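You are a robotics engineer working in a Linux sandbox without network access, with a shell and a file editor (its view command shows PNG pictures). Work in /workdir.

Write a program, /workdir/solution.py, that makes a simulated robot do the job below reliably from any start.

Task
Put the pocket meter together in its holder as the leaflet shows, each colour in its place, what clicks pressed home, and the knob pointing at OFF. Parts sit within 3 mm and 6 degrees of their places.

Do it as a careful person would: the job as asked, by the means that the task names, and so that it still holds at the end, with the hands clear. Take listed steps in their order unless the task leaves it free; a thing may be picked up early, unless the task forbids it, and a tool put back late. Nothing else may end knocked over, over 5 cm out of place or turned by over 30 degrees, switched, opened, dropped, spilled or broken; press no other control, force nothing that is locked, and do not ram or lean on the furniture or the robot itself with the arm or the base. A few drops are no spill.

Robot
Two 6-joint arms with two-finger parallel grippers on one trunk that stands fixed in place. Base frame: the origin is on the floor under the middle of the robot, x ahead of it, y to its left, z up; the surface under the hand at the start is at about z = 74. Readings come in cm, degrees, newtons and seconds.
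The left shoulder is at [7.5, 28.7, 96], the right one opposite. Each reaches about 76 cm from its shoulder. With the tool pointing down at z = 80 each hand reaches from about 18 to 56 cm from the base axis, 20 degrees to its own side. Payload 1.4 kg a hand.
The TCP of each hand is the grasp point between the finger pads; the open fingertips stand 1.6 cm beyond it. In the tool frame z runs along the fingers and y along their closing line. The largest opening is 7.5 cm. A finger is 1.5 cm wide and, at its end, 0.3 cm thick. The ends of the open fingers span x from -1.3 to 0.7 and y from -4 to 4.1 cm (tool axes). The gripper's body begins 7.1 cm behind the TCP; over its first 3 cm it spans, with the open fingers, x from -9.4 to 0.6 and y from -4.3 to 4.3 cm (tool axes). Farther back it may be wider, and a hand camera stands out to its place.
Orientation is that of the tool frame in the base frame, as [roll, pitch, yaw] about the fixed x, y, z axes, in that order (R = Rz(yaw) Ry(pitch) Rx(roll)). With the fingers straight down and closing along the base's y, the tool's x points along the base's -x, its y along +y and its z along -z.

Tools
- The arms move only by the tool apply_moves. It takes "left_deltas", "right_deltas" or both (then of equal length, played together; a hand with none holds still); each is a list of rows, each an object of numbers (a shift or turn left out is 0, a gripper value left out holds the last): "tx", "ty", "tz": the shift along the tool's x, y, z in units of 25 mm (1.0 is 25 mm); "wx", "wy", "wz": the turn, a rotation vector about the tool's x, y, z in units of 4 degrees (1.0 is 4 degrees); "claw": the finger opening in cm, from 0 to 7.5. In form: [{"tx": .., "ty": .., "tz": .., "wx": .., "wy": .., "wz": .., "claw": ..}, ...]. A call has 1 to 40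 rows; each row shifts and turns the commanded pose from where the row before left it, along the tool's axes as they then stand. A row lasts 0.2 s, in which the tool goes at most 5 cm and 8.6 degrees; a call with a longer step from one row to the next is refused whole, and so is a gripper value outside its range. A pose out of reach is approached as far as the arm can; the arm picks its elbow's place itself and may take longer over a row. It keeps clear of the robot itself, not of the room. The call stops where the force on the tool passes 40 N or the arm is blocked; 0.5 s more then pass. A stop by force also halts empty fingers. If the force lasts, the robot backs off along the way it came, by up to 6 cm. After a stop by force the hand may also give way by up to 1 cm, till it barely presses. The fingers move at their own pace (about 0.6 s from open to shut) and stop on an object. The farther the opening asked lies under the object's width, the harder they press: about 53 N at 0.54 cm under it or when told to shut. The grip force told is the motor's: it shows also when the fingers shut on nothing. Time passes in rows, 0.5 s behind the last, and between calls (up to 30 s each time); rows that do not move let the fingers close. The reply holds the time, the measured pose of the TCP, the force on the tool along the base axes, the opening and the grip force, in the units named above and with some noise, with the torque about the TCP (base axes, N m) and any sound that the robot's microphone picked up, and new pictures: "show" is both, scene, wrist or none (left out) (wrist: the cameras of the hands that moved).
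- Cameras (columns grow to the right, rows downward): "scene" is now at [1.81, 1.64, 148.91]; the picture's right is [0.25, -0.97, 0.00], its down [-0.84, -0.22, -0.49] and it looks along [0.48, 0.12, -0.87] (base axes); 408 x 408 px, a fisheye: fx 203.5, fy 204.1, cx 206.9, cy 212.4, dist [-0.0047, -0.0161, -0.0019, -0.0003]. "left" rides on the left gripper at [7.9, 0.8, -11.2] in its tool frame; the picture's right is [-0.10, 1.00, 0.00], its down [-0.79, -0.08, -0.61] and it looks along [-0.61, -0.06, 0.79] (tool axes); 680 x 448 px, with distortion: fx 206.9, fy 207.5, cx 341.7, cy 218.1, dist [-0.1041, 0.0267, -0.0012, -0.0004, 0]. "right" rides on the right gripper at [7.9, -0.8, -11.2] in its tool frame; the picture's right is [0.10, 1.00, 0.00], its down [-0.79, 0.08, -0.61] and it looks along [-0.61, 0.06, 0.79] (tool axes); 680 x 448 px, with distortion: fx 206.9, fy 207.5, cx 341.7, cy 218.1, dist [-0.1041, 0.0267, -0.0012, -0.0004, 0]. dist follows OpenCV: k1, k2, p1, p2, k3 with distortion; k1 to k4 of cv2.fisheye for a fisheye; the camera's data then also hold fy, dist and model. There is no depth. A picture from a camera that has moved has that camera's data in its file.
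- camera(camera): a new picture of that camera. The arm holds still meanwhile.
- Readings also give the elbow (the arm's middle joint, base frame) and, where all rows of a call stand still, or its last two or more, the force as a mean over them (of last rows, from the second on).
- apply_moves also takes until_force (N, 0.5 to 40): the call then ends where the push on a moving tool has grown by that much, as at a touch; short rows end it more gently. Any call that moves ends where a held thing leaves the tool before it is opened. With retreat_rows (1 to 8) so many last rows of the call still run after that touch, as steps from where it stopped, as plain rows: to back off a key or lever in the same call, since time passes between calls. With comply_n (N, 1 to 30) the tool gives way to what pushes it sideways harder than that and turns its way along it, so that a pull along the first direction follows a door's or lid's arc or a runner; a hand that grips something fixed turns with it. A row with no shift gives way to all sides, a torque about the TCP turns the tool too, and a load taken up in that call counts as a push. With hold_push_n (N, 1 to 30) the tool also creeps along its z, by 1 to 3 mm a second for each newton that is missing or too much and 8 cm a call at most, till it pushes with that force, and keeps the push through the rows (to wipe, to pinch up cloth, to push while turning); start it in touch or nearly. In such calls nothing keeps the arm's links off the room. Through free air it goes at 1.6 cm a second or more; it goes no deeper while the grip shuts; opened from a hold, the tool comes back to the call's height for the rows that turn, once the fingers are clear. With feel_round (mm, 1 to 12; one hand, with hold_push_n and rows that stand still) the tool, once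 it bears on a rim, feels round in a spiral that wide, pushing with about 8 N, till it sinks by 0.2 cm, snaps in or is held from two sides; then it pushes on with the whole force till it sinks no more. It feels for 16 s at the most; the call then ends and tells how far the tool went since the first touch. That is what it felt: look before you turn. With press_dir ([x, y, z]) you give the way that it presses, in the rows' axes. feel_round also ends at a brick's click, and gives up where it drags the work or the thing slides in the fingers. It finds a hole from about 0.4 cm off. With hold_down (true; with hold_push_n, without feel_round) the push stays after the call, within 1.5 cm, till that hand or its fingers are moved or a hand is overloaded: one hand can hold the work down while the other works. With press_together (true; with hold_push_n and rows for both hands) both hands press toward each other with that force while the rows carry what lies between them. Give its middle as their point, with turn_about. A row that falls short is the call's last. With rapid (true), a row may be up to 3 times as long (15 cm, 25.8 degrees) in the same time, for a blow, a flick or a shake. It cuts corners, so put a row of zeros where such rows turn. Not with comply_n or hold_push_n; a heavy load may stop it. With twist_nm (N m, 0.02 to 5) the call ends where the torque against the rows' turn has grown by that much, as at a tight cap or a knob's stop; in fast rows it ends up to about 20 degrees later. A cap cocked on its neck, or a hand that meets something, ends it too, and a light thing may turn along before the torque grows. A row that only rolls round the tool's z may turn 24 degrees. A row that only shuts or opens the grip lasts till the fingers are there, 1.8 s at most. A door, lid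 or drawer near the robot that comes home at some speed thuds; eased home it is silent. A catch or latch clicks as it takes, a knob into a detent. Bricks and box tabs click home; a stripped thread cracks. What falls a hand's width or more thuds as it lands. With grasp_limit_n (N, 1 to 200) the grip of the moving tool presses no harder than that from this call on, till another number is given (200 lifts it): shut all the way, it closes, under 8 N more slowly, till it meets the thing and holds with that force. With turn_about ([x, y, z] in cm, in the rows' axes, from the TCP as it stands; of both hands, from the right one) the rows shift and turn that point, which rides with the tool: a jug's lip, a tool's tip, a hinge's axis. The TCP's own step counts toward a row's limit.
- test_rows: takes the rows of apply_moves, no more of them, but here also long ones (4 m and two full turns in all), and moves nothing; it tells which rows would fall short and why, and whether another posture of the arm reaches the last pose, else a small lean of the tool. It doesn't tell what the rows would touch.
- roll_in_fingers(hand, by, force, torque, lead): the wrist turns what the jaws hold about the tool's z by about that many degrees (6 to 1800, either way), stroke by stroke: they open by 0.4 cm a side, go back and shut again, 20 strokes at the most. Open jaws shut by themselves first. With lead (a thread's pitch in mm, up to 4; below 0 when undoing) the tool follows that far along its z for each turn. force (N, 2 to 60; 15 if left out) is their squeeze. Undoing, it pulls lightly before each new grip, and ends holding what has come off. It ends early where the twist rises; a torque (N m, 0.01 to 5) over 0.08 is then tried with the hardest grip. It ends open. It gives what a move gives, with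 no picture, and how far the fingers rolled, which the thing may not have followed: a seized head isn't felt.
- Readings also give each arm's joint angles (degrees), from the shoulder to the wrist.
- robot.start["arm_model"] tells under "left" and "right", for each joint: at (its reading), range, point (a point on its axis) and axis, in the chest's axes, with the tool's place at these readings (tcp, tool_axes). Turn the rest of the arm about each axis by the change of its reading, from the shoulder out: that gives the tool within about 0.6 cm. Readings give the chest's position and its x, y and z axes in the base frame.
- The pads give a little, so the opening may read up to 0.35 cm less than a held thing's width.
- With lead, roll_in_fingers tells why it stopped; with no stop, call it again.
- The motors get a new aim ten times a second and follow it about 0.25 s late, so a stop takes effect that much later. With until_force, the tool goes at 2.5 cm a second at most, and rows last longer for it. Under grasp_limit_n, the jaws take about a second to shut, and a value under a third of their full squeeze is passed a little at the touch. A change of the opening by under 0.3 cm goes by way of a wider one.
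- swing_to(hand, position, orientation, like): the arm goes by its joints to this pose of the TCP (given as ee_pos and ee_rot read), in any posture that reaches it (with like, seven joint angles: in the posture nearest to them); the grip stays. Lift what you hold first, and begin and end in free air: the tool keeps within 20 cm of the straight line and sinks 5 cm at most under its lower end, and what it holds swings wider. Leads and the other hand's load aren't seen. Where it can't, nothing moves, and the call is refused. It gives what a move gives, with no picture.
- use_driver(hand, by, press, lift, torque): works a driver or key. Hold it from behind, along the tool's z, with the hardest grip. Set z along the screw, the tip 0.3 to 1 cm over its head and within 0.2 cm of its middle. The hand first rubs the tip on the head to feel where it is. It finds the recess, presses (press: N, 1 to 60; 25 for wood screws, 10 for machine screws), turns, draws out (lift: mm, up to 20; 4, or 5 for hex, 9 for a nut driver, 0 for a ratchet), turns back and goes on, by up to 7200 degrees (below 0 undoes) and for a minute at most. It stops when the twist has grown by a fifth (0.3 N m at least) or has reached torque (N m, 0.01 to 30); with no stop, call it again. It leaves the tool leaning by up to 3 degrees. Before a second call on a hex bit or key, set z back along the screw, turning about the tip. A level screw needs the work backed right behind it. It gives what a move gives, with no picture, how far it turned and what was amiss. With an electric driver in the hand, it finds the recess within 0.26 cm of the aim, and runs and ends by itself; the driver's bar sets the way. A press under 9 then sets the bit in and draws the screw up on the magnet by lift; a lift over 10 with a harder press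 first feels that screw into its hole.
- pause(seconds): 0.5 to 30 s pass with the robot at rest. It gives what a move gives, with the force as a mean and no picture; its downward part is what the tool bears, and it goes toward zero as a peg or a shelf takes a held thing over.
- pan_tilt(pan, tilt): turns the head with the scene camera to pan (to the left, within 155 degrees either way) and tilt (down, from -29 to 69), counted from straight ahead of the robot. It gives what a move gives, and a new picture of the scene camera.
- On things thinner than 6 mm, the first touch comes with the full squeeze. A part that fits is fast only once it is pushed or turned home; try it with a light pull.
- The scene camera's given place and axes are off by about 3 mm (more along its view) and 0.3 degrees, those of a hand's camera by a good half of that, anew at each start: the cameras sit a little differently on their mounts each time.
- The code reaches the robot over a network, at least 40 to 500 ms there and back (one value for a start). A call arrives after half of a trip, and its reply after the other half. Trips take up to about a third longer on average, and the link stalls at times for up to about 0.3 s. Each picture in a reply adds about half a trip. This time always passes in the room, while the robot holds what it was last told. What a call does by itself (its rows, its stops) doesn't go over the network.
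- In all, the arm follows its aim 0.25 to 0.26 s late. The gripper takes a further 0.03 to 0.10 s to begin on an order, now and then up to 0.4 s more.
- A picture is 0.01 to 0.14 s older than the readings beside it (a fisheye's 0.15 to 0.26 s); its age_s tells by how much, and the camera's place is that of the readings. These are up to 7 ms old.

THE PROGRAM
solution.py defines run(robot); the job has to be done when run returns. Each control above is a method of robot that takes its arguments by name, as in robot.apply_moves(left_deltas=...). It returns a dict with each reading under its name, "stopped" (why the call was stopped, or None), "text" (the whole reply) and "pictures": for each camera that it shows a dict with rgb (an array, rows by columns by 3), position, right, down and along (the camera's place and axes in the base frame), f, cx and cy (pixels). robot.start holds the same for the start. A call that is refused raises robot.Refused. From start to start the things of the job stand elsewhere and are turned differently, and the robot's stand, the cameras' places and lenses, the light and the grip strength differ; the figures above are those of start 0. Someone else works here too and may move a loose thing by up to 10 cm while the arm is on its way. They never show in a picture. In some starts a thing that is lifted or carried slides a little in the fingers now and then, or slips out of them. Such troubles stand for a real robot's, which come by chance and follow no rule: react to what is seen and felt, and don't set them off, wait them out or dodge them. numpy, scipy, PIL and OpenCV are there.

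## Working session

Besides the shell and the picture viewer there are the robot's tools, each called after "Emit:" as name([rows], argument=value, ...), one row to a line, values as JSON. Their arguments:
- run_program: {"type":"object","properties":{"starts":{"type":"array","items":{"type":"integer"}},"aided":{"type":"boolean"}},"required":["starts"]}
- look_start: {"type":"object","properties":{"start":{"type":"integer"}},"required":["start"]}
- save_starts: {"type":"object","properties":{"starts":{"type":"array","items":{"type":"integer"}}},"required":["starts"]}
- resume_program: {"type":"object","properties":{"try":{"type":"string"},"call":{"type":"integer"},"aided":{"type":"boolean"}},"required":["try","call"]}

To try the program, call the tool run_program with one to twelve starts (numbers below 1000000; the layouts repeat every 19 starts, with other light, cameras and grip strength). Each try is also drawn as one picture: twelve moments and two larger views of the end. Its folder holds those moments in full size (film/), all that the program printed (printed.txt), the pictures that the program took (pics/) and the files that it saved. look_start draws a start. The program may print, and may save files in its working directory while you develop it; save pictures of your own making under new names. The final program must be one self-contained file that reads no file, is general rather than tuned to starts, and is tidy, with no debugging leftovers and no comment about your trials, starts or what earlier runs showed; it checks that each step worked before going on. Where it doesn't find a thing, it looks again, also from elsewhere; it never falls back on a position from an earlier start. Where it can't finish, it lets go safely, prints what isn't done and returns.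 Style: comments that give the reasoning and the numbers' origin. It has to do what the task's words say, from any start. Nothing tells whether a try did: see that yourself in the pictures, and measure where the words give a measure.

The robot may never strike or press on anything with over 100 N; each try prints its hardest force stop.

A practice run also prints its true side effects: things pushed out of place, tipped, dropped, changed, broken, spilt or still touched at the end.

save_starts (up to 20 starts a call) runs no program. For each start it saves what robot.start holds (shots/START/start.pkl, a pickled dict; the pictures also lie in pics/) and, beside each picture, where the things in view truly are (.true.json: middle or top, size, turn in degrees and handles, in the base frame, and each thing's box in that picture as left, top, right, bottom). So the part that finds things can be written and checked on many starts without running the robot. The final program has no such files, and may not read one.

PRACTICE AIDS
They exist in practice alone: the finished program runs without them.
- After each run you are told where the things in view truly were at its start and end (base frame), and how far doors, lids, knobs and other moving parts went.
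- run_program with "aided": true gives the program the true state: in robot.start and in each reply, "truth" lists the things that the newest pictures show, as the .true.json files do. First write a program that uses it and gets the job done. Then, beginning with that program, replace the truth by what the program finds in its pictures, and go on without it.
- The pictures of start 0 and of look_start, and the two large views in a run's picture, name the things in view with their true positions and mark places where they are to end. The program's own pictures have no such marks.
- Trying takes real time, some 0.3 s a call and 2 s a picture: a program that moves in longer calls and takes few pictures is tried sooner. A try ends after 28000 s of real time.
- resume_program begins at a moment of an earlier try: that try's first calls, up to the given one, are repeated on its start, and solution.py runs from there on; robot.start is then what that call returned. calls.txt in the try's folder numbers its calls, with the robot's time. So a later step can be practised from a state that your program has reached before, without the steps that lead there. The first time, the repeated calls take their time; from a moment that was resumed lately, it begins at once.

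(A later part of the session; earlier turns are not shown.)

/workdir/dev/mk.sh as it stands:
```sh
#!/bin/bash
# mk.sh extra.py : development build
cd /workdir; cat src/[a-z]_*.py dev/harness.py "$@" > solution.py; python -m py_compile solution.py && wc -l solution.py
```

```bash
cd /workdir && cat src/g_plan.py
```

```text
# ---------------------------------------------------------------- where each part belongs, and how it is held

NO_CATCH, LIGHT, STIFF = 0, 12, 22      # N; light catches take at 3 to 7, stiff ones at up to 17


class Part:
    """base, seat: the thing that it goes on, and where on that
    entry: how far above its seat it first meets something that it must fit
    point, depth: its spot between the pads, and how far the fingertips reach below that
    widths: its width for each yaw of the hand that has faces to grip
    catch: how hard it may be pressed to make it click
    shifts: how far along its faces the fingers may be set
    snags: whether it may hang on a rib or an end stop inside its seat"""

    def __init__(self, base, seat, entry, point, depth, widths, catch, shifts=(0,), snags=False):
        self.base, self.seat, self.entry, self.catch, self.snags = base, pose(seat), entry, catch, snags
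        self.point, self.depth, self.widths, self.shifts = point, depth, widths, shifts
        # Any higher under a push, and it is on the rim. Spring clips hold a part up longer than
        # a catch does, and bear a light push nearly as high up as the rim.
        self.mouth = entry * (0.4 if catch and not snags else 0.8)
        self.brim = self.mouth + 0.15 * snags

    def tool(self, yaw, lean, shift):
        """The tool's pose in the part's frame. The more it leans, the nearer the part lies to the
        fingertips' lower corner, so that the pads still cover it."""
        x = 0.008 * lean
        drop = (0.6 - abs(x)) * abs(np.sin(np.radians(lean)))
        z = FINGER[0, 0] - (self.depth - drop) / np.cos(np.radians(lean))
        return flat(*self.point, yaw) @ hand((shift, 0, 0), 0, lean) @ pose((-x, 0, -z))


def both_ways(wide, long):
    return {0: wide, 90: long, 180: wide, 270: long}


def all_round(diameter):
    return dict.fromkeys(range(0, 360, 15), diameter)


# In the leaflet's order, with its colours and sides.
PARTS = {
    'battery': Part('holder', (-3.0, 0, 0.81), 2.25, (0, 0, 1.25), 0.55, both_ways(4.9, 2.62), STIFF, snags=True),
    'board': Part('holder', (0, 0, 2.62), 0.45, (0.6, 0, 0.7), 0.4, all_round(0.68), NO_CATCH),
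    'white fuse': Part('board', (-3.425, 1.3, 0.56), 0.45, (0, 0, 0.31), 0.27, both_ways(0.6, 3.2), STIFF, (0, -0.07, -0.14), snags=True),
    'orange fuse': Part('board', (-3.425, -1.3, 0.56), 0.45, (0, 0, 0.31), 0.27, both_ways(0.6, 3.2), STIFF, (0, -0.07, -0.14), snags=True),
    'white button': Part('board', (6.6, 1.3, 1.0), 0.56, (0, 0, 0.85), 0.45, all_round(1.08), LIGHT),
    'black button': Part('board', (6.6, -1.3, 1.0), 0.56, (0, 0, 0.85), 0.45, all_round(1.08), LIGHT),
    'rotor': Part('board', (0.6, 0, 0.18), 0.95, (0, 0, 0.97), 0.42, all_round(1.55), NO_CATCH),
    'display': Part('board', (4.2, 0, 0.16), 0.35, (0, 0, 0.95), 0.35, both_ways(4.4, 2.4), NO_CATCH),
    'front shell': Part('holder', (0, 0, 2.8), 0.85, (0, 0, 1.2), 0.6, {0: 6.0, 180: 6.0}, STIFF),
    'knob': Part('front shell', (0.58, 0, 1.15), 0.65, (0, 0, 1.7), 0.42, both_ways(0.9, 2.8), LIGHT),
    'black collar': Part('front shell', (-6.6, 1.3, 1.8), 0.62, (0, 0, 0.65), 0.35, all_round(1.56), LIGHT),
    'red collar': Part('front shell', (-6.6, -1.3, 1.8), 0.62, (0, 0, 0.65), 0.35, all_round(1.56), LIGHT),
}
LEANS = (-24, -18, -12, -6, 0, 8, 16, 24, 30, 36, 41)
TRAVEL = TABLE + 7.5        # the finished meter, the tallest thing in the way, stands 6.1 high
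RELAY_COST = 12             # what setting a part down on the way counts for, against cramped grips
MARGINS, MARGIN_COSTS = (0, 0.08, 0.16, 0.24, 0.32), (np.inf, 20, 8, 3, 1, 0)
# The fingers look 1.2 cm wide at their rounded ends, but touch things as if they were 1.4.
FINGER_POINTS = np.array([(x, y, z) for a, b, count in ((0, 1, 14), (1, 2, 8))
                          for z, x0, x1, y0, y1 in np.linspace(FINGER[a], FINGER[b], count)
                          for x in np.linspace(x0 - 0.08, x1 + 0.1, 9) for y in (y0, y1)])
# Edges of the gripper's body, the camera and the wrist.
HAND_POINTS = np.array([(x, s * y, z) for s in np.linspace(-1, 1, 5) for x, y, z in
                        ((-9.4, 5.0, -6.5), (0.9, 5.0, -6.5), (-9.4, 6.5, -12), (10.5, 3.0, -9.5), (-9.4, 4.5, -22))])


def symmetries(name):
    return range(0, 360, 15 if name in ROUND else 180 if name in TWO_WAY else 360)


def seat_of(bench, name):
    """Where a part belongs, turned as nearly as it may be to how it lies now."""
    seat = bench[PARTS[name].base].T @ PARTS[name].seat
    turn = yaw_of(inv(seat) @ bench[name].T)
    return seat @ flat(0, 0, 0, turn - wrap(turn, symmetries(name).step))


def apart(thing, seat):
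    """How far a thing's farthest point lies beside or above its seat; below it, the fault is the picture's."""
    off = apply(thing.T, thing.shape.points) - apply(seat, thing.shape.points)
    return np.linalg.norm(np.maximum(off, (-np.inf, -np.inf, 0)), axis=1).max()


def unseated(bench, name):
    """Whether a part has left its seat; on the rim, one of its edges lies over 4 mm too high."""
    return name in PARTS and apart(bench[name], seat_of(bench, name)) > 0.35


def entered(bench, name):
    """Whether a part that clicks lies past the rim of its seat, so that it only wants pressing."""
    off = gap(bench[name].T, seat_of(bench, name))
    return PARTS[name].catch > 0 and norm(off[:2]) < 0.35 and off[2] < PARTS[name].brim and norm(off[3:]) < 20


def aloft(T, bodies):
    """The tool's pose raised so that hand and load clear all on the table."""
    return raised(T, max(0, TRAVEL - min(apply(T @ own, shape.points)[:, 2].min() for shape, own in bodies)))


def relief(bodies, xs, ys):
    """Heights above the table over a grid."""
    points = np.stack(np.meshgrid(xs, ys, [0], indexing='ij'), -1).reshape(-1, 3)
    return np.maximum(heights(bodies, points) - TABLE, -9).reshape(len(xs), len(ys))


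def round_patch(radius):
    return cv2.getStructuringElement(cv2.MORPH_ELLIPSE, (2 * round(radius) + 1,) * 2)


class Site:
    """A pose of a part, and what it costs to have a hand on it there. The surroundings are kept
    as heights along the part's own upright, since that is the way the fingers come and go."""
    CELL, HALF = 0.08, 80

    def __init__(self, bench, name, T, entry=0.0, seat=False):
        self.name, self.part, self.T, self.entry, self.seat = name, PARTS[name], T, entry, seat
        self.bench, self.strains, self.squeezes, self.shunned = bench, {}, {}, []
        level = flat(0, 0, TABLE) @ inv(T)
        steps = self.CELL * np.arange(-self.HALF, self.HALF + 1)
        top = relief([(thing.shape, level @ thing.T) for thing in bench.things.values() if thing.name != name], steps, steps)
        # The fingertips may touch what the part lies on; from all else they keep a margin.
        self.reliefs = [cv2.dilate(np.where(top > 0.1, top + min(margin, 0.1), top - 0.1), round_patch(margin / self.CELL))
                        for margin in MARGINS]

    def cost(self, arm, grip, *widths):
        """For a grip (yaw, lean, shift), with the fingers at each of some openings."""
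        if (arm, grip) not in self.strains:
            self.strains[arm, grip] = self.strain(arm, self.part.tool(*grip)) + 8 * self.shunned.count(grip[:2])
        if np.isinf(self.strains[arm, grip]):
            return np.inf
        for width in widths:
            if (grip, width) not in self.squeezes:
                self.squeezes[grip, width] = self.squeeze(self.part.tool(*grip), width)
        return self.strains[arm, grip] + max(self.squeezes[grip, width] for width in widths)

    def squeeze(self, H, width):
        points = apply(H, np.vstack([(FINGER_POINTS + (0, width / 2, 0)) * (1, side, 1) for side in SIDES]))
        i, j = (points[:, :2] / self.CELL + self.HALF).round().astype(int).clip(0, 2 * self.HALF).T
        return MARGIN_COSTS[sum((points[:, 2] > top[i, j]).all() for top in self.reliefs)]

    def strain(self, arm, H):
        """An arm likes room to its joints' limits, a bent elbow and a straight wrist. For a hard
        press its command goes some 2 cm down and back, and there it needs room as well."""
        T = self.T @ H
        room = arm.room(T)
        if room < 3:
            return np.inf
        room = min(room, arm.room(aloft(T, [(SHAPES[self.name], inv(H))])) + 2)
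        if room < 3 or self.bench.clearance(apply(T, HAND_POINTS)) < 1.0:
            return np.inf
        q = arm.joints(T)
        hemmed = self.seat and self.part.catch == STIFF and arm.room(pose((-2, 0, -2)) @ T) < 0
        return (8 * hemmed + (max(0, 14 - room) / 4) ** 2 + (max(0, 65 - q[2]) / 15) ** 2
                + (q[5] / 70) ** 2 + ((q[4] - 90) / 25) ** 2)


class Plan:
    """The cheapest way for one arm to take a part at one site and to put it down at another,
    where it lies turned against them by `turns`. H is the tool's pose in the part's frame.
    final: the goal is the part's seat; entered: it is in there already and only wants pressing."""
    final = entered = False

    def __init__(self, arms, source, target, turns=(0, 0)):
        part, self.cost, self.source, self.target = source.part, np.inf, source, target
        for arm, lean, shift in itertools.product(arms, LEANS, part.shifts):
            # At about 12 degrees of lean the wrist stands right over the fingertips.
            own = ((lean - 12) / 12) ** 2 + 3 * abs(shift)
            for yaw, width in part.widths.items():
                grip = ((yaw + turns[0]) % 360, lean, shift)
                taking, spare = min((price + source.cost(arm, grip, width, width + spare), spare)
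                                    for spare, price in ((1.0, 0), (0.7, 1), (0.4, 4)))
                if own + taking >= self.cost:
                    continue
                putting, spin = min((target.cost(arm, ((yaw + turns[1] + spin) % 360, lean, shift), width + 0.2), spin)
                                    for spin in symmetries(source.name))
                if own + taking + putting < self.cost:
                    self.cost, self.arm, self.H = own + taking + putting, arm, part.tool(yaw, lean, shift)
                    self.grip, self.spin = grip, flat(0, 0, 0, turns[1] + spin)
                    self.goal, self.width, self.opening = target.T @ self.spin, width, width + spare
                    self.info = (arm.side, round(self.cost, 1), 'yaw', round(yaw_of(source.T) + yaw) % 360, round(yaw_of(self.goal) + yaw) % 360, 'lean', lean, spare, shift, self.goal[:3, 3].round(1))  #DBG

    def set_aside(self, bench):
        """Makes its goal a level spot that suits the grip as it has come to be, or else the part's old place."""
        choices = [(50, self.source, np.eye(4))]
        for (extra, site), turn in itertools.product(resting_places(bench, self.source.name), range(0, 360, 15)):
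            spin = flat(0, 0, 0, turn)
            H = spin @ inv(self.arm.grip)
            choices.append((extra + site.strain(self.arm, H) + site.squeeze(H, self.width + 0.5), site, spin))
        _, self.target, self.spin = min(choices, key=lambda choice: choice[0])
        self.final, self.goal = False, self.target.T @ self.spin


def resting_places(bench, name):
    """Free level spots on the table or the parts boards, first those that both arms reach best,
    as (extra cost, site). The knob stands best in its ring; elsewhere it balances on its stem."""
    cell = 0.25
    xs, ys = np.arange(26, 56, cell), np.arange(-20, 24, cell)
    top = relief(bodies_of([thing for thing in bench.things.values() if thing.name != name]), xs, ys)
    patch = round_patch((np.hypot(*SHAPES[name].size[:2]) / 2 + 0.7) / cell)
    free = (cv2.dilate(top, patch) - cv2.erode(top, patch) < 0.05) & (top > -0.1) & (top < 0.9)
    spots = []
    for i, j in sorted(np.argwhere(free), key=lambda ij: np.hypot(xs[ij[0]] - 39, 0.7 * ys[ij[1]])):
        if len(spots) < 5 and all(np.hypot(xs[i] - x, ys[j] - y) > 5 for x, y, _ in spots):
            spots.append((xs[i], ys[j], TABLE + top[i, j]))
    places = [(10 * (name == 'knob'), Site(bench, name, pose(spot))) for spot in spots]
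    in_ring = bench['mat'].T @ pose((*RING, 0.88))
    if name == 'knob' and all(norm(gap(thing.T, in_ring)[:2]) > thing.shape.radius + 1.5
                              for thing in bench.loose() if thing.name != name):
        places.append((0, Site(bench, name, in_ring, 0.68)))
    return places


def make_plan(bench, arms, name, shunned=()):
    """Straight to the seat if that comes easy; else to a place where the part can be taken anew.
    shunned: the (yaw, lean) of grips that have failed on it."""
    part = PARTS[name]
    source = Site(bench, name, bench[name].T, 0.7, entered(bench, name))
    source.shunned = shunned
    seat = Site(bench, name, bench[part.base].T @ part.seat, part.entry, True)
    best = Plan(arms, source, source if source.seat else seat)
    # The tilt of a part that leans is known too roughly for a seat, so it is better laid flat first.
    best.final, best.entered, least = True, source.seat, best.cost + 30 * (tilt_of(source.T) > 5)
    if least > RELAY_COST + 2 and name in ON_MAT and not best.entered:
        for extra, place in resting_places(bench, name):
            for turn in range(0, symmetries(name).step, 15):
                first = Plan(arms, source, place, (0, turn))
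                if first.cost + extra + RELAY_COST < least:
                    total = first.cost + extra + RELAY_COST + Plan(arms, place, seat, (turn, 0)).cost
                    if total < least:
                        best, least = first, total
    best.total = least  #DBG
    if np.isinf(least):
        raise Failure('no arm can take it from where it lies')
    return best
```

```bash
cd /workdir && cat src/h_job.py
```

```text
# ---------------------------------------------------------------- the job

GRIP_FORCE = 25
HOVER = 1.2                 # fingertips that have come down to this height over their grip touch nothing yet
GAP = 0.7                   # degrees of shoulder, about 5 mm, left to go while a part is lined up
# Where to aim beside the seat, try by try, in the tool's axes: the camera is least sure along x.
SEEKING = ((0, 0), (0, 0), (0.09, 0), (-0.09, 0), (0, 0.07), (0, -0.07))


class Job:
    def __init__(self, robot):
        self.robot, self.bench = robot, Bench()
        self.arms = self.left, self.right = Arm(robot, 'left'), Arm(robot, 'right')
        self.active = self.plan = None

    # ---- getting about

    @staticmethod
    def parked(arm):
        """Out at the arm's own side, clear of the other arm and of the scene camera's view."""
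        return hand((24, 48 * arm.sign, 98), 45 * arm.sign)

    def travel(self, arm, T, **options):
        """Up, across, and to a stop above T. After a move that went wrong, the robot finds the way
        across by itself, higher by the 5 cm that it may sink."""
        over = aloft(T, arm.bodies())
        if arm.astray:
            with contextlib.suppress(Interrupted):
                arm.through([raised(aloft(arm.place(), arm.bodies()), 5)])
            arm.swing(next((raised(over, by) for by in (5, 3) if arm.room(raised(over, by)) > 0), over))
        up = aloft(arm.place(), arm.bodies())
        arm.through([up] * int(norm(gap(up, arm.place())) > 0.3) + [over], **options)

    def use(self, arm):
        if self.active not in (arm, None):
            self.travel(self.active, self.parked(self.active))
        self.active = arm
        return arm

    def view_from(self, arm, point, distance):
        """Looks at a point on the table, or as nearly at it as the arm reaches."""
        towards = np.r_[(point - shoulder(arm.sign))[:2], 0]
        yaw = 0.5 * np.degrees(np.arctan2(towards[1], towards[0]))
        for back, lean in itertools.product(range(0, 30, 4), (10, 15, 20, 25, 30, 35, 5, 0, -5)):
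            T = hand(point - back * towards / norm(towards), yaw, lean) @ pose((0, 0, -distance))
            if arm.room(T) > 8 and self.bench.clearance(apply(T, HAND_POINTS)) > 3:
                with contextlib.suppress(Interrupted, self.robot.Refused):      # wherever the hand gets to, it sees something
                    self.travel(self.use(arm), T, claw=7.5)
                return self.bench.look(self.active)
        return None

    # ---- finding things

    def survey(self):
        bench = self.bench
        for arm in self.arms:
            arm.swing(self.parked(arm))
        for pan, tilt in ((12, 60), (12, 48), (-10, 60), (35, 60)):
            if bench.furnish(View(self.robot.pan_tilt(pan=pan, tilt=tilt)['pictures']['scene'])):
                break
        if not all(name in bench.things for name in FURNITURE):
            raise Failure('the holder or a parts board is nowhere to be seen')
        for arm, support, names in ((self.left, 'tray', ON_TRAY), (self.right, 'mat', ON_MAT)):
            middle = apply(bench[support].T, (0, 0, 1))
            # The first picture shows the holder too, and so teaches the arm where it truly is.
            self.view_from(arm, (middle + bench['holder'].T[:3, 3]) / 2, 20)
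            for shift in (0, -6, 6):
                view = self.view_from(arm, middle + (shift, 0, 0), 15)
                for name in names:
                    if view and bench.trust(name) < 1.15:
                        bench.find(view, name, middle, 12.5 if support == 'mat' else 8)
                if min(bench.trust(name) for name in names) >= 1.15:
                    break

    def search(self, name):
        """Looks for a part from above its last place, and then from above all the others."""
        bench = self.bench
        home = bench['tray' if name in ON_TRAY else 'mat'].T
        spots = [bench[name].T[:3, 3] * (1, 1, 0) + (0, 0, TABLE + 1)] if name in bench.things else []
        spots += [apply(home, (x, 0, 1)) for x in (0, -7, 7)] + [apply(bench['holder'].T, (x, 0, 1)) for x in (0, -14)]
        for spot in spots:
            view = self.view_from(self.left if spot[1] > 4 else self.right, spot, 13)
            if bench.trust(name) or view and (bench.recall(view, name) or bench.find(view, name, spot, 12)):
                return
        raise Failure('it is nowhere to be seen')

    # ---- taking a part

    def pick(self, name):
        """Takes a part up, and sets the plan for it."""
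        bench, shunned = self.bench, []
        for _ in range(7):
            if not bench.trust(name):
                self.search(name)
            plan = self.plan = make_plan(bench, self.arms, name, shunned)
            planned = {thing.name: thing.T for thing in bench.loose()}
            log('PLAN', name, plan.final, plan.info)  #DBG
            arm = self.use(plan.arm)
            self.travel(arm, bench[name].T @ plan.H, claw=plan.opening)
            with contextlib.suppress(self.robot.Refused):
                arm.swing(arm.place())
            if self.reach_for(name, plan, planned) and self.grasp(name, plan):
                return
            if self.undisturbed(name, planned):
                shunned.append(plan.grip[:2])
        raise Failure('it could not be gripped')

    def undisturbed(self, name, planned):
        """Whether the part and its neighbours still lie as they did for the plan."""
        bench = self.bench
        if not bench.trust(name):
            return False
        near = [thing for thing in bench.loose() if norm(gap(thing.T, bench[name].T)[:2]) < 6]
        return all(thing.name in planned and norm(gap(thing.T, planned[thing.name]) * (1, 1, 1, 0.05, 0.05, 0.05)) < 0.5
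                   for thing in near)

    def reach_for(self, name, plan, planned):
        """Brings the open fingers down round the part."""
        bench, arm = self.bench, plan.arm
        for height, pace in ((HOVER, 2.0), (0, 0.6)):
            if not (bench.look(arm) and self.undisturbed(name, planned)):
                return False
            arm.through([bench[name].T @ pose((0, 0, height)) @ plan.H], pace)
        T = bench[name].T @ plan.H
        log('  down', gap(arm.place(), T))  #DBG
        if gap(arm.place(), T)[2] > 0.4:        # a finger has landed on something
            return False
        arm.trim(T, np.eye(4), 0.1, 30 if name in ROUND else 2, rise=0.08)
        log('  trimmed', gap(arm.place(), T))  #DBG
        return True

    def grasp(self, name, plan):
        """Shuts the fingers, and measures the part in them while it still lies."""
        bench, arm, part = self.bench, plan.arm, PARTS[name]
        arm.snapped = False     # a part that has entered its seat may click as the fingers set it square
        arm.claw(0, grasp_limit_n=GRIP_FORCE)
        log('  shut', arm.width, plan.width, arm.reply[arm.side + '_grip_force'])  #DBG
        lying = bench[name].T
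        if not plan.width - 0.3 < arm.width < plan.width + 0.2:
            arm.claw(plan.opening)
            return False
        H = plan.H
        if len(part.widths) > 4:        # a round grip leaves the part's turn as it is
            H = flat(*part.point, yaw_of(inv(lying) @ arm.place() @ inv(H))) @ inv(pose(part.point)) @ H
        # The pads centre the part and set it square; it keeps its place along them.
        slip = gap(inv(arm.place()) @ lying @ H, np.eye(4)) * (1, 0, 1, 0, 1, 0)
        arm.held, arm.grip = bench.things.pop(name), nudge(np.eye(4), slip) @ inv(H)
        view = bench.look(arm)
        if view:
            before = arm.grip  #DBG
            arm.grip = bench.fit_load(view, arm, (0.06, 0.02, 0.03, 0.5, 1, 2 if name == 'board' else 0.5)).T
            log('  grip', 'slip', slip, 'fit', gap(arm.grip, before), 'dz', gap(arm.load(), lying))  #DBG
        if not plan.entered:
            arm.through([pose(lying[:3, 2] * 1.5) @ arm.place()], 0.6)
        return True

    # ---- putting it down

    def watch_load(self, plan, push=0):
        """Looks at the seat, and whether the part still lies in the fingers as it did. Gives its pose."""
        bench, arm = self.bench, plan.arm
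        if arm.width < plan.width - 0.3:
            raise Dropped('the fingers are empty')
        view = bench.look(arm, push)
        if not view:
            return raised(arm.load(), 0.025 * push)
        # Weight and push slide a part up or down. Only a big one in free air shows its distance and
        # tilt as well; given that freedom, a small or half hidden one would fit in many a wrong pose.
        along, tilt = (0.02, 1) if push else (0.15, 6) if arm.held.shape.radius > 1.8 else (0.04, 1.5)
        steady = bench.fit_load(view, arm, (0.02, 0.01, 0.01, 0.2, 0.3, 0.5))
        slid = bench.fit_load(view, arm, (along, 0.02, 0.4, 0.5, tilt, 3))
        log('  load', steady.score, gap(steady.T, arm.grip), slid.score, gap(slid.T, arm.grip), 'SLID' * (slid.score > max(1.2 * steady.score, 0.45)))  #DBG
        arm.grip = (slid if slid.score > max(1.2 * steady.score, 0.45) else steady).T
        return view.T @ inv(arm.mount) @ arm.grip

    def goal(self, name, plan):
        part = PARTS[name]
        return self.bench[part.base].T @ part.seat @ plan.spin if plan.final else plan.goal

    def within_reach(self, name, plan):
        """Whether the arm still gets to the goal; a part that has turned in the fingers may forbid it."""
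        return plan.arm.room(self.goal(name, plan) @ inv(plan.arm.grip)) > -2

    def line_up(self, name, plan, offset):
        """Brings the load to where a turn of the shoulder alone takes it into the mouth of its seat.
        The seats forgive about 1 mm; the demands ease as the tries go on."""
        arm = plan.arm
        for slack in np.linspace(1, 2, 6) * (1 if plan.final else 2):
            if not self.within_reach(name, plan):
                return False
            heading = 30 if name in ROUND else np.degrees(0.04 * slack / arm.held.shape.radius)
            mouth = pose(offset) @ raised(self.goal(name, plan), plan.target.entry)
            turns, shifts = arm.turns_to(mouth, arm.grip, heading)
            if abs(turns[LIFT] - GAP - 0.1) > 0.5 or np.abs(turns[PITCH:]).max() > 1.5:
                arm.through([arm.place(arm.joints(mouth @ inv(arm.grip)) - GAP * ONLY_LIFT)], 2.0)
            elif turns[ROLL] or shifts[PITCH:].max() > 0.05 * slack:
                arm.trim(mouth, arm.grip, 0.035 * slack, heading)
            else:
                return True
            self.watch_load(plan)
        return arm.turns_to(mouth, arm.grip, 30)[1][PITCH:].max() < 0.2

    def insert(self, name, plan, offset):
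        """One try at the seat; tells whether the part went in."""
        arm, part = plan.arm, PARTS[name]
        if not self.line_up(name, plan, offset):
            return False
        goal, arm.snapped = pose(offset) @ self.goal(name, plan), False
        home = arm.sink(goal, plan.target.entry, 3 if plan.final else 1)
        log('  in', gap(arm.load(), goal), arm.reply[arm.side + '_contact_force'], arm.width, arm.snapped)  #DBG
        if not plan.final:
            return gap(arm.load(), goal)[2] < 0.35 + 0.15 * arm.held.shape.radius
        if gap(arm.load(), goal)[2] > part.brim:
            return False
        return self.press_home(name, plan, home) if part.catch else self.height(name, plan, 3) < 0.17

    def height(self, name, plan, push):
        """How high the load stands over its seat under a push; the camera sees past the arm's bending."""
        seen, goal = self.watch_load(plan, push), self.goal(name, plan)
        log('  height', gap(seen, goal)[2])  #DBG
        return min(gap(seen, goal)[2], gap(plan.arm.load(), goal)[2] + 0.12 + 0.025 * push)

    def shoves(self, name, plan):
        """Forces (down, along the meter) that free a part from a snag. The battery is rocked off a rib.
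        A fuse that was seen with one end up on its stop is held down and slid towards the other end."""
        if name == 'battery':
            return [(3, 6), (17, 1), (3, -6), (17, -1)]
        x, _, z = (inv(self.bench[PARTS[name].base].T) @ plan.arm.load())[:3, 0]
        if name in FUSES and plan.entered and abs(z) > np.sin(np.radians(3)):
            return [(down, -np.sign(x * z) * along) for force in (7, 10, 13) for down, along in ((8, force), (17, 1))]
        return []

    def press_home(self, name, plan, about):
        """Presses harder and harder till a click is heard. Gives up only if the part is on the rim or
        has slid out of its seat: a pull on one that is inside would lift what it sits on."""
        arm, part = plan.arm, PARTS[name]
        if arm.snapped:
            return True
        axis = self.bench[part.base].T[:3, 0]
        for down, along in [(7, 0), (12, 0), (17, 0)] + self.shoves(name, plan) + [(22, 0)]:
            if arm.snapped or down > part.catch:
                break
            if abs(along) > 1:
                arm.ease()
            arm.press(about, down * DOWN + along * axis)
            log(f'  press{down}', gap(arm.load(), self.goal(name, plan)), arm.reply[arm.side + '_contact_force'], arm.width, arm.snapped)  #DBG
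            # These forces bend the hand aside by up to a centimetre; any more, and the part has gone along.
            if not arm.snapped and norm(gap(arm.load(), self.goal(name, plan))[:2]) > 1.0 + 0.05 * abs(along):
                arm.ease()
                return False
            if down == 7 and not (arm.snapped or plan.entered) and self.height(name, plan, down) > part.mouth:
                return False
        arm.ease()
        return True

    def put(self, name, plan):
        """Takes the held part to its goal and leaves it there. Tells whether it got there."""
        arm = plan.arm
        if plan.entered:
            home = arm.joints(raised(arm.place(), gap(self.goal(name, plan), arm.load())[2]))
            if self.press_home(name, plan, home) or not self.withdraw(name, plan):
                self.release(name, plan)
                return True
            plan.entered = False
        self.travel(arm, self.goal(name, plan) @ inv(arm.grip))
        self.watch_load(plan)
        for x, y in SEEKING:
            if not self.within_reach(name, plan):
                break
            tool = arm.place()
            if self.insert(name, plan, (x * tool[:3, 0] + y * tool[:3, 1]) * (1, 1, 0)) or not self.withdraw(name, plan):
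                self.release(name, plan)
                return True
        return False

    def withdraw(self, name, plan):
        """Lifts the load off its seat for a new try. If what it sits on comes along, the load
        was in after all: then both go back down, and the answer is no."""
        arm, base, before = plan.arm, PARTS[name].base, self.goal(name, plan)
        lay = self.bench[base].T
        arm.through([raised(arm.place(), max(0, before[2, 3] + plan.target.entry + 0.7 - arm.load()[2, 3]))], 1.0)
        self.watch_load(plan)
        if gap(self.goal(name, plan), before)[2] < 0.25:
            return True
        log('CAME ALONG', name, gap(self.goal(name, plan), before))  #DBG
        back = nudge(arm.load(), gap(before, self.goal(name, plan)) * (1, 1, 1, 0, 0, 0))
        arm.press(arm.sink(back, 0, 3), 7 * DOWN)
        arm.ease()
        self.bench[base].T = lay
        self.watch_load(plan)
        return False

    def let_go(self, arm):
        """Enters the load as lying where the hand has it."""
        thing, thing.T = arm.held, arm.load()
        arm.held, self.bench.things[thing.name] = None, thing
        thing.spread = np.diag(np.square(LYING))
        return thing

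    def release(self, name, plan):
        """Opens as far as the neighbours allow, draws back, and looks whether the part sits."""
        bench, arm, part = self.bench, plan.arm, PARTS[name]
        H = inv(plan.target.T) @ pose(gap(self.goal(name, plan), arm.load())[:3]) @ arm.place()
        spare = next((s for s in (1.0, 0.7, 0.45) if plan.target.squeeze(H, plan.width + s) <= 3), 0.3)
        thing = self.let_go(arm)
        thing.T, thing.seated, thing.clicked = self.goal(name, plan), plan.final, arm.snapped
        if plan.final:
            thing.spread = np.diag(np.square((0.06, 0.06, 0.06, 0.5, 0.5, 1e-3 if name in ROUND else 1.5)))
        if plan.final and part.base == 'board':     # it has a millimetre of play, and a press drags it
            bench['board'].spread = bench['board'].spread + np.diag(np.square((0.05, 0.03, 0, 0, 0, 0.2)))
        arm.claw(plan.width + spare)
        arm.through([raised(arm.place(), 1.5), raised(arm.place(), 3.5)], 1.0)
        view = bench.look(arm)
        sure = arm.snapped or not part.catch
        if plan.final and view:
            self.check_seat(view, name, sure)
        # No click: a finger may have been in the way, so it gets one more press with the freest grip.
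        # Not every click is heard, though; after that second press the picture alone decides.
        if not (sure or plan.entered):
            bench[name].seated = False

    def check_seat(self, view, name, sure=True):
        """Counts a part as loose if a picture shows it better off its seat, or not at all. It has to
        show that clearly where touch said otherwise, and by 3 mm; after a click by twice that."""
        thing, seat = self.bench[name], seat_of(self.bench, name)
        home = self.bench.fit_near_hand(view, name, seat, (0.04, 0.04, 0.04, 0.3, 0.3, 1))
        seen = self.bench.fit_near_hand(view, name, thing.T, (0.1, 0.1, 0.3, 4, 4, 4))
        log('SEAT', name, self.active.snapped, home.score, home.points, gap(home.T, seat), seen.score, gap(seen.T, seat))  #DBG
        far, better = (0.6, 0.1) if thing.clicked else (0.3, 0.1) if sure else (0.2, 0.04)
        if apart(seen, seat) > far and seen.score > max(home.score + better, 0.4):
            log('NOT SEATED', name)  #DBG
            thing.T, thing.spread, thing.seated = seen.T, np.diag(np.square(LEANING)), False
        elif home.points > 25 and home.score < (0.15 if thing.clicked else 0.25):
            log('NOT SEATED, missing', name)  #DBG
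            thing.seated, thing.missed = False, True

    # ---- the whole

    def fit(self, name):
        """Gets a part home, and starts anew from wherever it is when that goes wrong."""
        for _ in range(12):
            if self.bench.seated(name):
                return
            try:
                if not self.active.held:
                    self.restore(PARTS[name].base)
                    self.pick(name)
                if not self.put(name, self.plan):
                    log('BACK', name)  #DBG
                    self.plan.set_aside(self.bench)
            except (Interrupted, self.robot.Refused) as trouble:
                log('INTERRUPTED', name, trouble)  #DBG
                if isinstance(trouble, Dropped) and self.active.held:
                    self.let_go(self.active).missed = True
        if not self.bench.seated(name):
            raise Failure('it would not go home')

    def restore(self, name):
        """Seats a part anew that has been knocked out of place, unless the rotor covers its handle."""
        bench = self.bench
        if unseated(bench, name) and not (name == 'board' and bench.seated('rotor')):
            log('RESTORE', name, gap(bench[name].T, seat_of(bench, name)))  #DBG
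            riders = [other for other, part in PARTS.items()
                      if part.base == name and other in bench.things and (bench.seated(other) or entered(bench, other))]
            bench[name].seated = False
            self.fit(name)
            for other in riders:
                bench[other].T = seat_of(bench, other)

    def inspect(self):
        """A last look from above at the front shell and at what sits on it, the knob's arrow included."""
        bench = self.bench
        view = self.view_from(self.active, bench['front shell'].T[:3, 3], 8)
        for name, part in PARTS.items():
            if view and 'front shell' in (name, part.base):
                self.check_seat(view, name)

    def retire(self):
        """Sets down what is still held, where it was taken, and takes the hands away."""
        arm = self.active
        with contextlib.suppress(Interrupted, self.robot.Refused):
            if arm and arm.held:
                self.travel(arm, self.plan.source.T @ inv(arm.grip))
                arm.through([self.plan.source.T @ inv(arm.grip)], 0.6, until_force=8)
        with contextlib.suppress(Interrupted, self.robot.Refused):
            if arm and arm.held:
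                arm.claw(arm.width + 0.6)
                self.let_go(arm)
            self.use(None)


def run(robot):
    job = Job(robot)
    step = 'looking round'
    try:
        job.survey()
        for step in PARTS:
            job.fit(step)
        job.inspect()
        for step in PARTS:
            if PARTS[step].base == 'front shell':
                job.fit(step)
    except (Failure, Interrupted, robot.Refused) as trouble:
        print(f'Stopped at {step}: {trouble}.')
    job.retire()
    missing = [name for name in PARTS if not job.bench.seated(name)]
    print('Not in place: ' + ', '.join(missing) + '.' if missing else 'The meter is together, with the knob at OFF.')
```

```bash
cd /workdir && export OMP_NUM_THREADS=1 OPENBLAS_NUM_THREADS=1 && cp -r src old/src034 && bash dev/mk.sh dev/main.py && for d in runs/033*; do echo $d; grep 'follow' $d/log.txt 2>/dev/null | tail -1 | sed 's/.*sag/sag/'; done; ls runs | tail -8
```

```text
1952 solution.py
runs/033_start228
sag [ 0.02 -0.31  0.08 -0.13  0.01 -0.07] drag [ 0.19  0.24 -0.39 -0.14 -0.11 -0.13]
runs/033_start229
sag [ 0.03 -0.29 -0.03 -0.2  -0.07 -0.08] drag [ 0.06  0.32 -0.16  0.04  0.09 -0.13]
runs/033_start232
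sag [ 0.06 -0.21 -0.26  0.05  0.02 -0.03] drag [ 0.13  0.06 -0.15 -0.31 -0.08 -0.13]
runs/033_start235
sag [ 0.01 -0.35 -0.07 -0.01  0.01 -0.07] drag [ 0.07  0.24 -0.34 -0.07  0.07 -0.25]
runs/033_start241
sag [-0.   -0.27 -0.05 -0.15  0.02 -0.02] drag [ 0.07  0.23  0.01 -0.08  0.18 -0.21]
runs/033_start243
sag [ 0.08 -0.33 -0.02 -0.09 -0.01  0.04] drag [ 0.08  0.26  0.05 -0.1  -0.09 -0.1 ]
032_start222
032_start224
033_start228
033_start229
033_start232
033_start235
033_start241
033_start243
```

Emit:
run_program(starts=[251,264,249,258,255,270])

```text
start 251: the program ran to its end; ended at 645 s after 326 calls; force stops 0; side effects: none; picture: runs/034_start251/film.png
truly, at the start (base frame, cm): meter board middle [41.2, 22.3, 77.1], turned -87.0 degrees; display block middle [42.6, -11.9, 75.5], turned 36.0 degrees; switch rotor middle [32.5, 1.1, 75.5], turned -14.0 degrees; block battery middle [41.8, -0.7, 75.6], turned -90.0 degrees; white fuse middle [25.4, -3.3, 75.9], turned -90.0 degrees; orange fuse middle [25.4, 0.7, 75.9], turned -90.0 degrees; white button middle [28.1, -7.2, 75.5], turned 160.0 degrees; black button middle [22.9, -10.5, 75.5], turned -32.0 degrees; meter front shell middle [40.8, 31.0, 75.7], turned -87.0 degrees; range knob middle [35.7, -8.3, 75.9], turned 35.0 degrees; black socket collar middle [37.8, -4.3, 75.3], turned -3.0 degrees; red socket collar middle [34.0, -4.5, 75.3], turned 77.0 degrees; parts board middle [33.6, -5.4, 75.0], turned -90.0 degrees; meter back shell middle [38.5, 13.0, 75.8], turned -90.0 degrees; parts board middle [41.0, 26.8, 74.9], turned -87.0 degrees; folded grey t-shirt middle [36.9, -33.7, 76.9], turned -89.0 degrees
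truly, at the end (base frame, cm): meter board middle [38.4, 13.0, 77.9], turned -90.0 degrees; display block middle [42.7, 12.9, 77.5], turned 90.0 degrees; white button middle [45.0, 14.3, 78.3], turned -155.0 degrees; black button middle [45.0, 11.7, 78.3], turned 30.0 degrees; meter front shell middle [38.5, 13.0, 77.7], turned -90.0 degrees; range knob middle [39.1, 13.0, 79.0], turned -89.0 degrees; black socket collar middle [31.9, 14.3, 79.1], turned 9.0 degrees; red socket collar middle [31.9, 11.7, 79.1], turned 91.0 degrees; remote control middle [24.5, -55.5, 74.8], turned -88.0 degrees; folded grey t-shirt middle [36.9, -33.7, 76.9], turned -89.0 degrees; mended tuner middle [40.4, -55.0, 74.9], turned -2.0 degrees; folded grey t-shirt middle [37.6, -33.4, 74.9], turned -91.0 degrees; parts board middle [41.0, 26.8, 74.9], turned -87.0 degrees; battery pack middle [50.7, -58.0, 74.8], turned -94.0 degrees; meter back shell middle [38.5, 13.0, 75.8], turned -90.0 degrees
The meter is together, with the knob at OFF.

start 264: the program ran to its end; ended at 684 s after 312 calls; force stops 0; side effects: none; picture: runs/034_start264/film.png
truly, at the start (base frame, cm): meter board middle [48.6, 13.5, 77.1], turned -88.0 degrees; display block middle [58.0, -14.1, 75.5], turned 40.0 degrees; switch rotor middle [47.0, -6.0, 75.5], turned -172.0 degrees; block battery middle [57.7, -5.4, 75.6], turned -94.0 degrees; white fuse middle [41.2, -9.5, 75.9], turned -94.0 degrees; orange fuse middle [41.5, -5.5, 75.9], turned -94.0 degrees; white button middle [37.6, -19.1, 75.5], turned -93.0 degrees; black button middle [45.8, -12.2, 75.5], turned 115.0 degrees; meter front shell middle [48.3, 22.1, 75.7], turned -88.0 degrees; range knob middle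 [51.4, -11.9, 75.9], turned 100.0 degrees; red socket collar middle [46.1, -15.8, 75.3], turned -18.0 degrees; parts board middle [49.2, -12.0, 75.0], turned -94.0 degrees; meter back shell middle [48.5, 3.0, 75.8], turned -90.0 degrees; parts board middle [48.4, 17.9, 74.9], turned -88.0 degrees; folded grey t-shirt middle [46.9, -43.7, 76.9], turned -89.0 degrees; folded grey t-shirt middle [47.6, -43.4, 74.9], turned -91.0 degrees
truly, at the end (base frame, cm): meter board middle [48.4, 2.9, 77.9], turned -90.0 degrees; display block middle [52.6, 3.0, 77.5], turned 90.0 degrees; switch rotor middle [49.0, 2.9, 77.5], turned -157.0 degrees; white button middle [55.0, 4.3, 78.3], turned -63.0 degrees; black button middle [55.0, 1.7, 78.3], turned 116.0 degrees; meter front shell middle [48.5, 3.0, 77.7], turned -90.0 degrees; range knob middle [49.1, 3.0, 79.0], turned -91.0 degrees; black socket collar middle [41.9, 4.3, 79.1], turned 6.0 degrees; red socket collar middle [41.9, 1.7, 79.1], turned 25.0 degrees; folded grey t-shirt middle [46.9, -43.7, 76.9], turned -89.0 degrees; remote control middle [34.5, -65.5, 74.8], turned -88.0 degrees; folded grey t-shirt middle [47.6, -43.4, 74.9], turned -91.0 degrees; mended tuner middle [50.3, -65.0, 74.9], turned -2.0 degrees; green plug middle [60.7, 59.4, 74.6], turned 90.0 degrees; parts board middle [48.4, 17.9, 74.9], turned -88.0 degrees
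The meter is together, with the knob at OFF.

start 249: the program ran to its end; ended at 652 s after 297 calls; force stops 0; side effects: none; picture: runs/034_start249/film.png
truly, at the start (base frame, cm): meter board middle [31.8, 20.7, 77.1], turned -87.0 degrees; display block middle [41.6, -15.8, 76.1], turned 21.0 degrees; switch rotor middle [41.3, -3.0, 75.5], turned 38.0 degrees; block battery middle [46.0, -5.2, 75.6], turned -92.0 degrees; white fuse middle [29.5, -7.5, 75.9], turned -92.0 degrees; orange fuse middle [29.6, -3.5, 75.9], turned -92.0 degrees; white button middle [32.8, -18.2, 75.5], turned 70.0 degrees; black button middle [33.4, -6.3, 75.5], turned 87.0 degrees; meter front shell middle [31.4, 29.4, 75.7], turned -87.0 degrees; range knob middle [39.1, -9.1, 75.9], turned -126.0 degrees; black socket collar middle [32.8, -13.5, 75.3], turned 59.0 degrees; red socket collar middle [34.1, -10.0, 75.3], turned -92.0 degrees; meter back shell middle [38.5, 8.0, 75.8], turned -90.0 degrees; parts board middle [37.6, -9.7, 75.0], turned -92.0 degrees; parts board middle [31.6, 25.2, 74.9], turned -87.0 degrees; folded grey t-shirt middle [36.9, -38.7, 76.9], turned -89.0 degrees
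truly, at the end (base frame, cm): meter board middle [38.4, 8.0, 77.9], turned -90.0 degrees; display block middle [42.6, 8.0, 77.5], turned 90.0 degrees; white button middle [45.0, 9.3, 78.3], turned 102.0 degrees; black button middle [45.0, 6.7, 78.3], turned 117.0 degrees; meter front shell middle [38.5, 8.0, 77.7], turned -90.0 degrees; range knob middle [39.1, 8.0, 79.0], turned -89.0 degrees; black socket collar middle [31.9, 9.3, 79.1], turned 92.0 degrees; red socket collar middle [31.9, 6.7, 79.1], turned -78.0 degrees; folded grey t-shirt middle [36.9, -38.7, 76.9], turned -89.0 degrees; remote control middle [24.5, -60.5, 74.8], turned -88.0 degrees; folded grey t-shirt middle [37.6, -38.4, 74.9], turned -91.0 degrees; mended tuner middle [40.3, -60.0, 74.9], turned -2.0 degrees; parts board middle [31.6, 25.2, 74.9], turned -87.0 degrees; battery pack middle [50.7, -63.0, 74.8], turned -94.0 degrees
The meter is together, with the knob at OFF.

start 258: the program ran to its end; ended at 756 s after 341 calls; force stops 0; side effects: none; picture: runs/034_start258/film.png
truly, at the start (base frame, cm): meter board middle [50.1, 8.2, 77.1], turned -97.0 degrees; display block middle [50.9, -25.8, 76.0], turned 103.0 degrees; switch rotor middle [51.1, -13.4, 75.5], turned -97.0 degrees; block battery middle [57.3, -14.3, 75.6], turned -97.0 degrees; white fuse middle [40.6, -15.0, 75.9], turned -97.0 degrees; orange fuse middle [41.2, -11.1, 75.9], turned -97.0 degrees; white button middle [41.4, -23.8, 75.5], turned -150.0 degrees; black button middle [49.9, -19.9, 75.5], turned 103.0 degrees; meter front shell middle [51.1, 16.9, 75.7], turned -97.0 degrees; range knob middle [45.6, -17.4, 75.9], turned 120.0 degrees; black socket collar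 middle [38.5, -24.7, 75.3], turned 79.0 degrees; red socket collar middle [40.6, -20.1, 75.3], turned -163.0 degrees; parts board middle [50.6, 12.7, 74.9], turned -97.0 degrees; meter back shell middle [48.5, -2.0, 75.8], turned -90.0 degrees; parts board middle [48.5, -18.1, 75.0], turned -97.0 degrees; folded grey t-shirt middle [46.9, -48.7, 76.9], turned -89.0 degrees
truly, at the end (base frame, cm): meter board middle [48.5, -2.0, 77.9], turned -90.0 degrees; display block middle [52.6, -2.1, 77.5], turned 90.0 degrees; switch rotor middle [49.0, -2.0, 77.5], turned -82.0 degrees; white button middle [55.1, -0.8, 78.3], turned -135.0 degrees; black button middle [55.0, -3.4, 78.3], turned 118.0 degrees; meter front shell middle [48.5, -2.0, 77.7], turned -90.0 degrees; range knob middle [49.1, -2.0, 79.0], turned -90.0 degrees; black socket collar middle [41.9, -0.7, 79.1], turned 111.0 degrees; red socket collar middle [41.9, -3.3, 79.1], turned -147.0 degrees; folded grey t-shirt middle [46.9, -48.7, 76.9], turned -89.0 degrees; folded grey t-shirt middle [47.6, -48.4, 74.9], turned -91.0 degrees; remote control middle [34.5, -70.5, 74.8], turned -88.0 degrees; mended tuner middle [50.4, -70.0, 74.9], turned -2.0 degrees; green plug middle [60.7, 54.5, 74.6], turned 90.0 degrees
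The meter is together, with the knob at OFF.

start 255: the program ran to its end; ended at 736 s after 323 calls; force stops 0; side effects: none; picture: runs/034_start255/film.png
truly, at the start (base frame, cm): meter board middle [47.8, 17.7, 77.1], turned -91.0 degrees; display block middle [50.7, -10.3, 75.5], turned -107.0 degrees; switch rotor middle [44.1, -3.8, 75.5], turned -86.0 degrees; block battery middle [50.3, -3.6, 75.6], turned -86.0 degrees; white fuse middle [34.1, -7.4, 75.9], turned -86.0 degrees; orange fuse middle [33.8, -3.4, 75.9], turned -86.0 degrees; white button middle [40.7, -9.0, 75.5], turned 39.0 degrees; black button middle [35.5, -9.9, 75.5], turned -175.0 degrees; meter front shell middle [47.9, 26.4, 75.7], turned -91.0 degrees; range knob middle [34.4, -14.9, 75.9], turned 79.0 degrees; black socket collar middle [39.2, -14.1, 75.3], turned -86.0 degrees; red socket collar middle [40.1, -5.1, 75.3], turned -113.0 degrees; parts board middle [47.9, 22.2, 74.9], turned -91.0 degrees; meter back shell middle [53.5, 8.0, 75.8], turned -90.0 degrees; parts board middle [42.4, -8.9, 75.0], turned -86.0 degrees
truly, at the end (base frame, cm): meter board middle [53.4, 7.9, 77.9], turned -90.0 degrees; display block middle [57.6, 7.9, 77.5], turned -90.0 degrees; white button middle [60.0, 9.2, 78.3], turned 69.0 degrees; black button middle [60.0, 6.6, 78.3], turned -161.0 degrees; meter front shell middle [53.5, 8.0, 77.7], turned -90.0 degrees; range knob middle [54.1, 8.0, 79.0], turned -90.0 degrees; black socket collar middle [46.9, 9.2, 79.1], turned -70.0 degrees; red socket collar middle [46.9, 6.6, 79.1], turned -99.0 degrees; remote control middle [39.5, -60.5, 74.8], turned -88.0 degrees; folded grey t-shirt middle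 [51.9, -38.7, 76.9], turned -89.0 degrees; folded grey t-shirt middle [52.6, -38.4, 74.9], turned -91.0 degrees; mended tuner middle [55.3, -60.0, 74.9], turned -2.0 degrees; parts board middle [47.9, 22.2, 74.9], turned -91.0 degrees
The meter is together, with the knob at OFF.

start 270: the program ran to its end; ended at 686 s after 330 calls; force stops 0; side effects: none; picture: runs/034_start270/film.png
truly, at the start (base frame, cm): meter board middle [41.2, 22.3, 77.1], turned -87.0 degrees; display block middle [42.6, -11.9, 75.5], turned 36.0 degrees; switch rotor middle [32.5, 1.1, 75.5], turned -14.0 degrees; block battery middle [41.8, -0.7, 75.6], turned -90.0 degrees; white fuse middle [25.4, -3.3, 75.9], turned -90.0 degrees; orange fuse middle [25.4, 0.7, 75.9], turned -90.0 degrees; white button middle [28.1, -7.2, 75.5], turned 160.0 degrees; black button middle [22.9, -10.5, 75.5], turned -32.0 degrees; meter front shell middle [40.8, 31.0, 75.7], turned -87.0 degrees; range knob middle [35.7, -8.3, 75.9], turned 35.0 degrees; black socket collar middle [37.8, -4.3, 75.3], turned -3.0 degrees; red socket collar middle [34.0, -4.5, 75.3], turned 77.0 degrees; meter back shell middle [38.5, 13.0, 75.8], turned -90.0 degrees; parts board middle [33.6, -5.4, 75.0], turned -90.0 degrees; parts board middle [41.0, 26.8, 74.9], turned -87.0 degrees; folded grey t-shirt middle [36.9, -33.7, 76.9], turned -89.0 degrees
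truly, at the end (base frame, cm): meter board middle [38.4, 13.0, 77.9], turned -90.0 degrees; display block middle [42.6, 13.0, 77.5], turned 90.0 degrees; white button middle [45.0, 14.3, 78.3], turned -156.0 degrees; black button middle [45.0, 11.7, 78.3], turned 28.0 degrees; meter front shell middle [38.5, 13.0, 77.7], turned -90.0 degrees; range knob middle [39.1, 13.0, 79.0], turned -89.0 degrees; black socket collar middle [31.9, 14.3, 79.1], turned 9.0 degrees; red socket collar middle [31.9, 11.7, 79.1], turned 92.0 degrees; remote control middle [24.5, -55.5, 74.8], turned -88.0 degrees; folded grey t-shirt middle [36.9, -33.7, 76.9], turned -89.0 degrees; mended tuner middle [40.4, -55.0, 74.9], turned -2.0 degrees; folded grey t-shirt middle [37.6, -33.4, 74.9], turned -91.0 degrees; parts board middle [41.0, 26.8, 74.9], turned -87.0 degrees; battery pack middle [50.7, -58.0, 74.8], turned -94.0 degrees; meter back shell middle [38.5, 13.0, 75.8], turned -90.0 degrees
The meter is together, with the knob at OFF.
```

View /workdir/runs/034_start251/film.png

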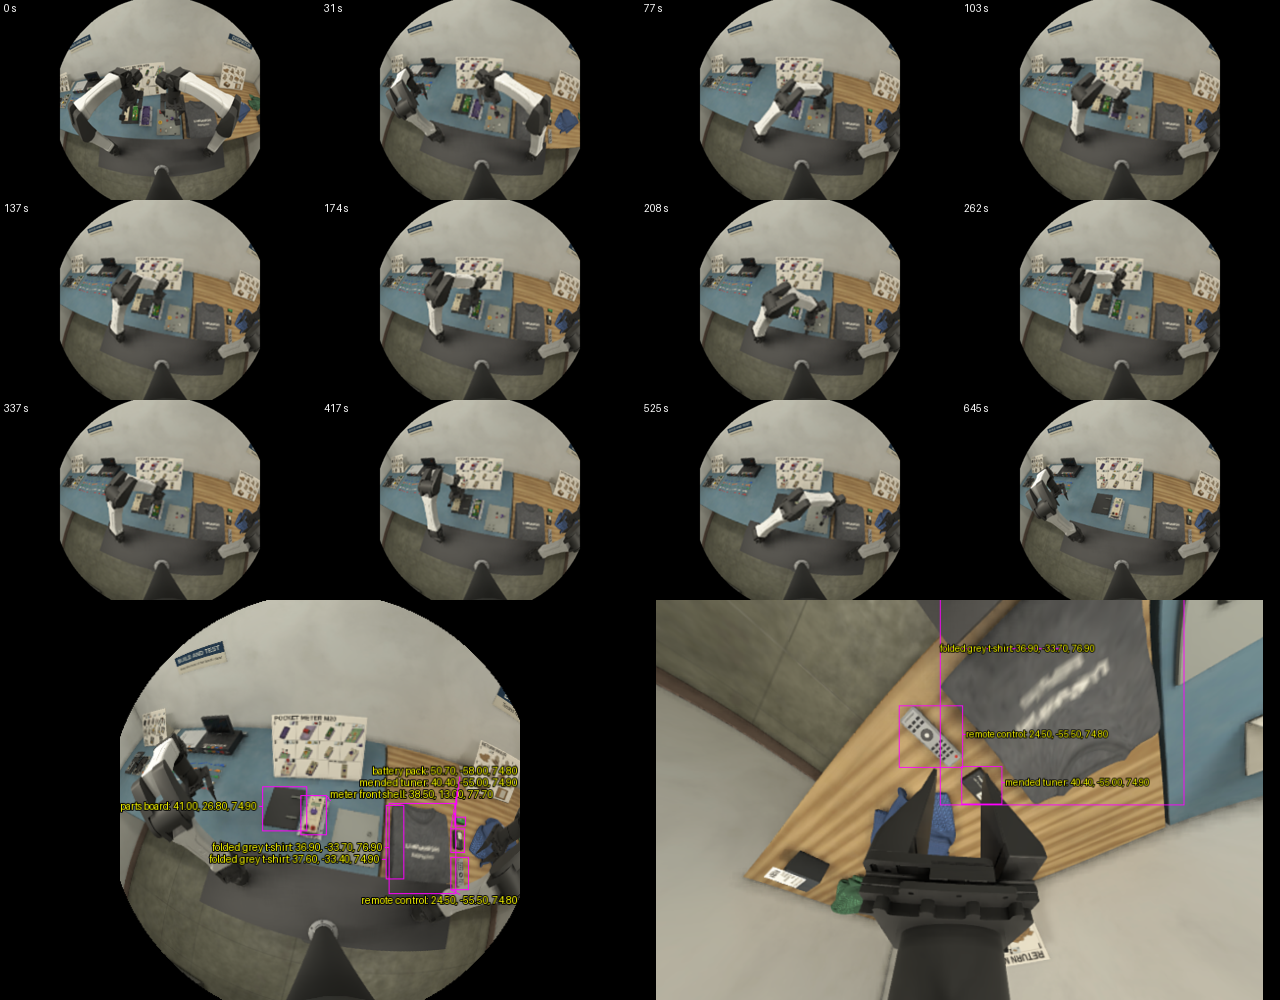

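```bash
cd /workdir && export OMP_NUM_THREADS=1 OPENBLAS_NUM_THREADS=1 && python dev/odd.py 034 | cut -c1-200 | head -90
```

```text
== 249
   white button@102 l24 SLID114:.15>.75[-.07 -0. -.15 -.04 -.05 .06] in(-0.8)*
== 251
   white button@115 l16 SLID127:.32>.56[-.03 -0. -.11 -.06 .02 -.06] in(-0.9)*
   black button@135 l8 SLID148:.08>.88[-.04 0. -.21 -.01 -.33 -.12] in(-1.0)*
== 255
   white fuse@66 l30 in(1.1) p7(-0.5) h2.1 p12(-2.8) p17(-6.1) p22(-8.8)
   white fuse@91 l16 p7(-1.9) p12(-3.3) p17(-4.4) p22(-6.7)
   rotor@172 l24 find177:display merit .28 score .51 191 [49.61 -3.25 74.8] SLID184:.25>.86[.09 -0. .16 .05 -2.44 -.06] in(-1.4) h-0.0 find196:display merit .36 score .72 183 [49.2 -4.24 74.8]
== 258
   battery@16 r36 find30:orange fuse merit .53 score .43 169 [41.7 -11.39 75.89] in(4.1) p7(-1.9)*
== 264
   battery@14 r36 in(3.5) p7(1.1) SLID47:.51>.66[-.04 -.01 -.05 .8 -1.02 1.37] h5.3 p12(-4.6)*
   white fuse@78 l30 in(1.0) p7(-1.8) SLID96:.4>.52[-.1 .02 -.16 -.24 .23 -.51] h2.6 p12(-3.0)*
   black collar@261 r16 
== 270
   black collar@271 l16 in(-1.6) p7(-2.2) h-1.5 p12(-2.6)
   black collar@296 l16 
```

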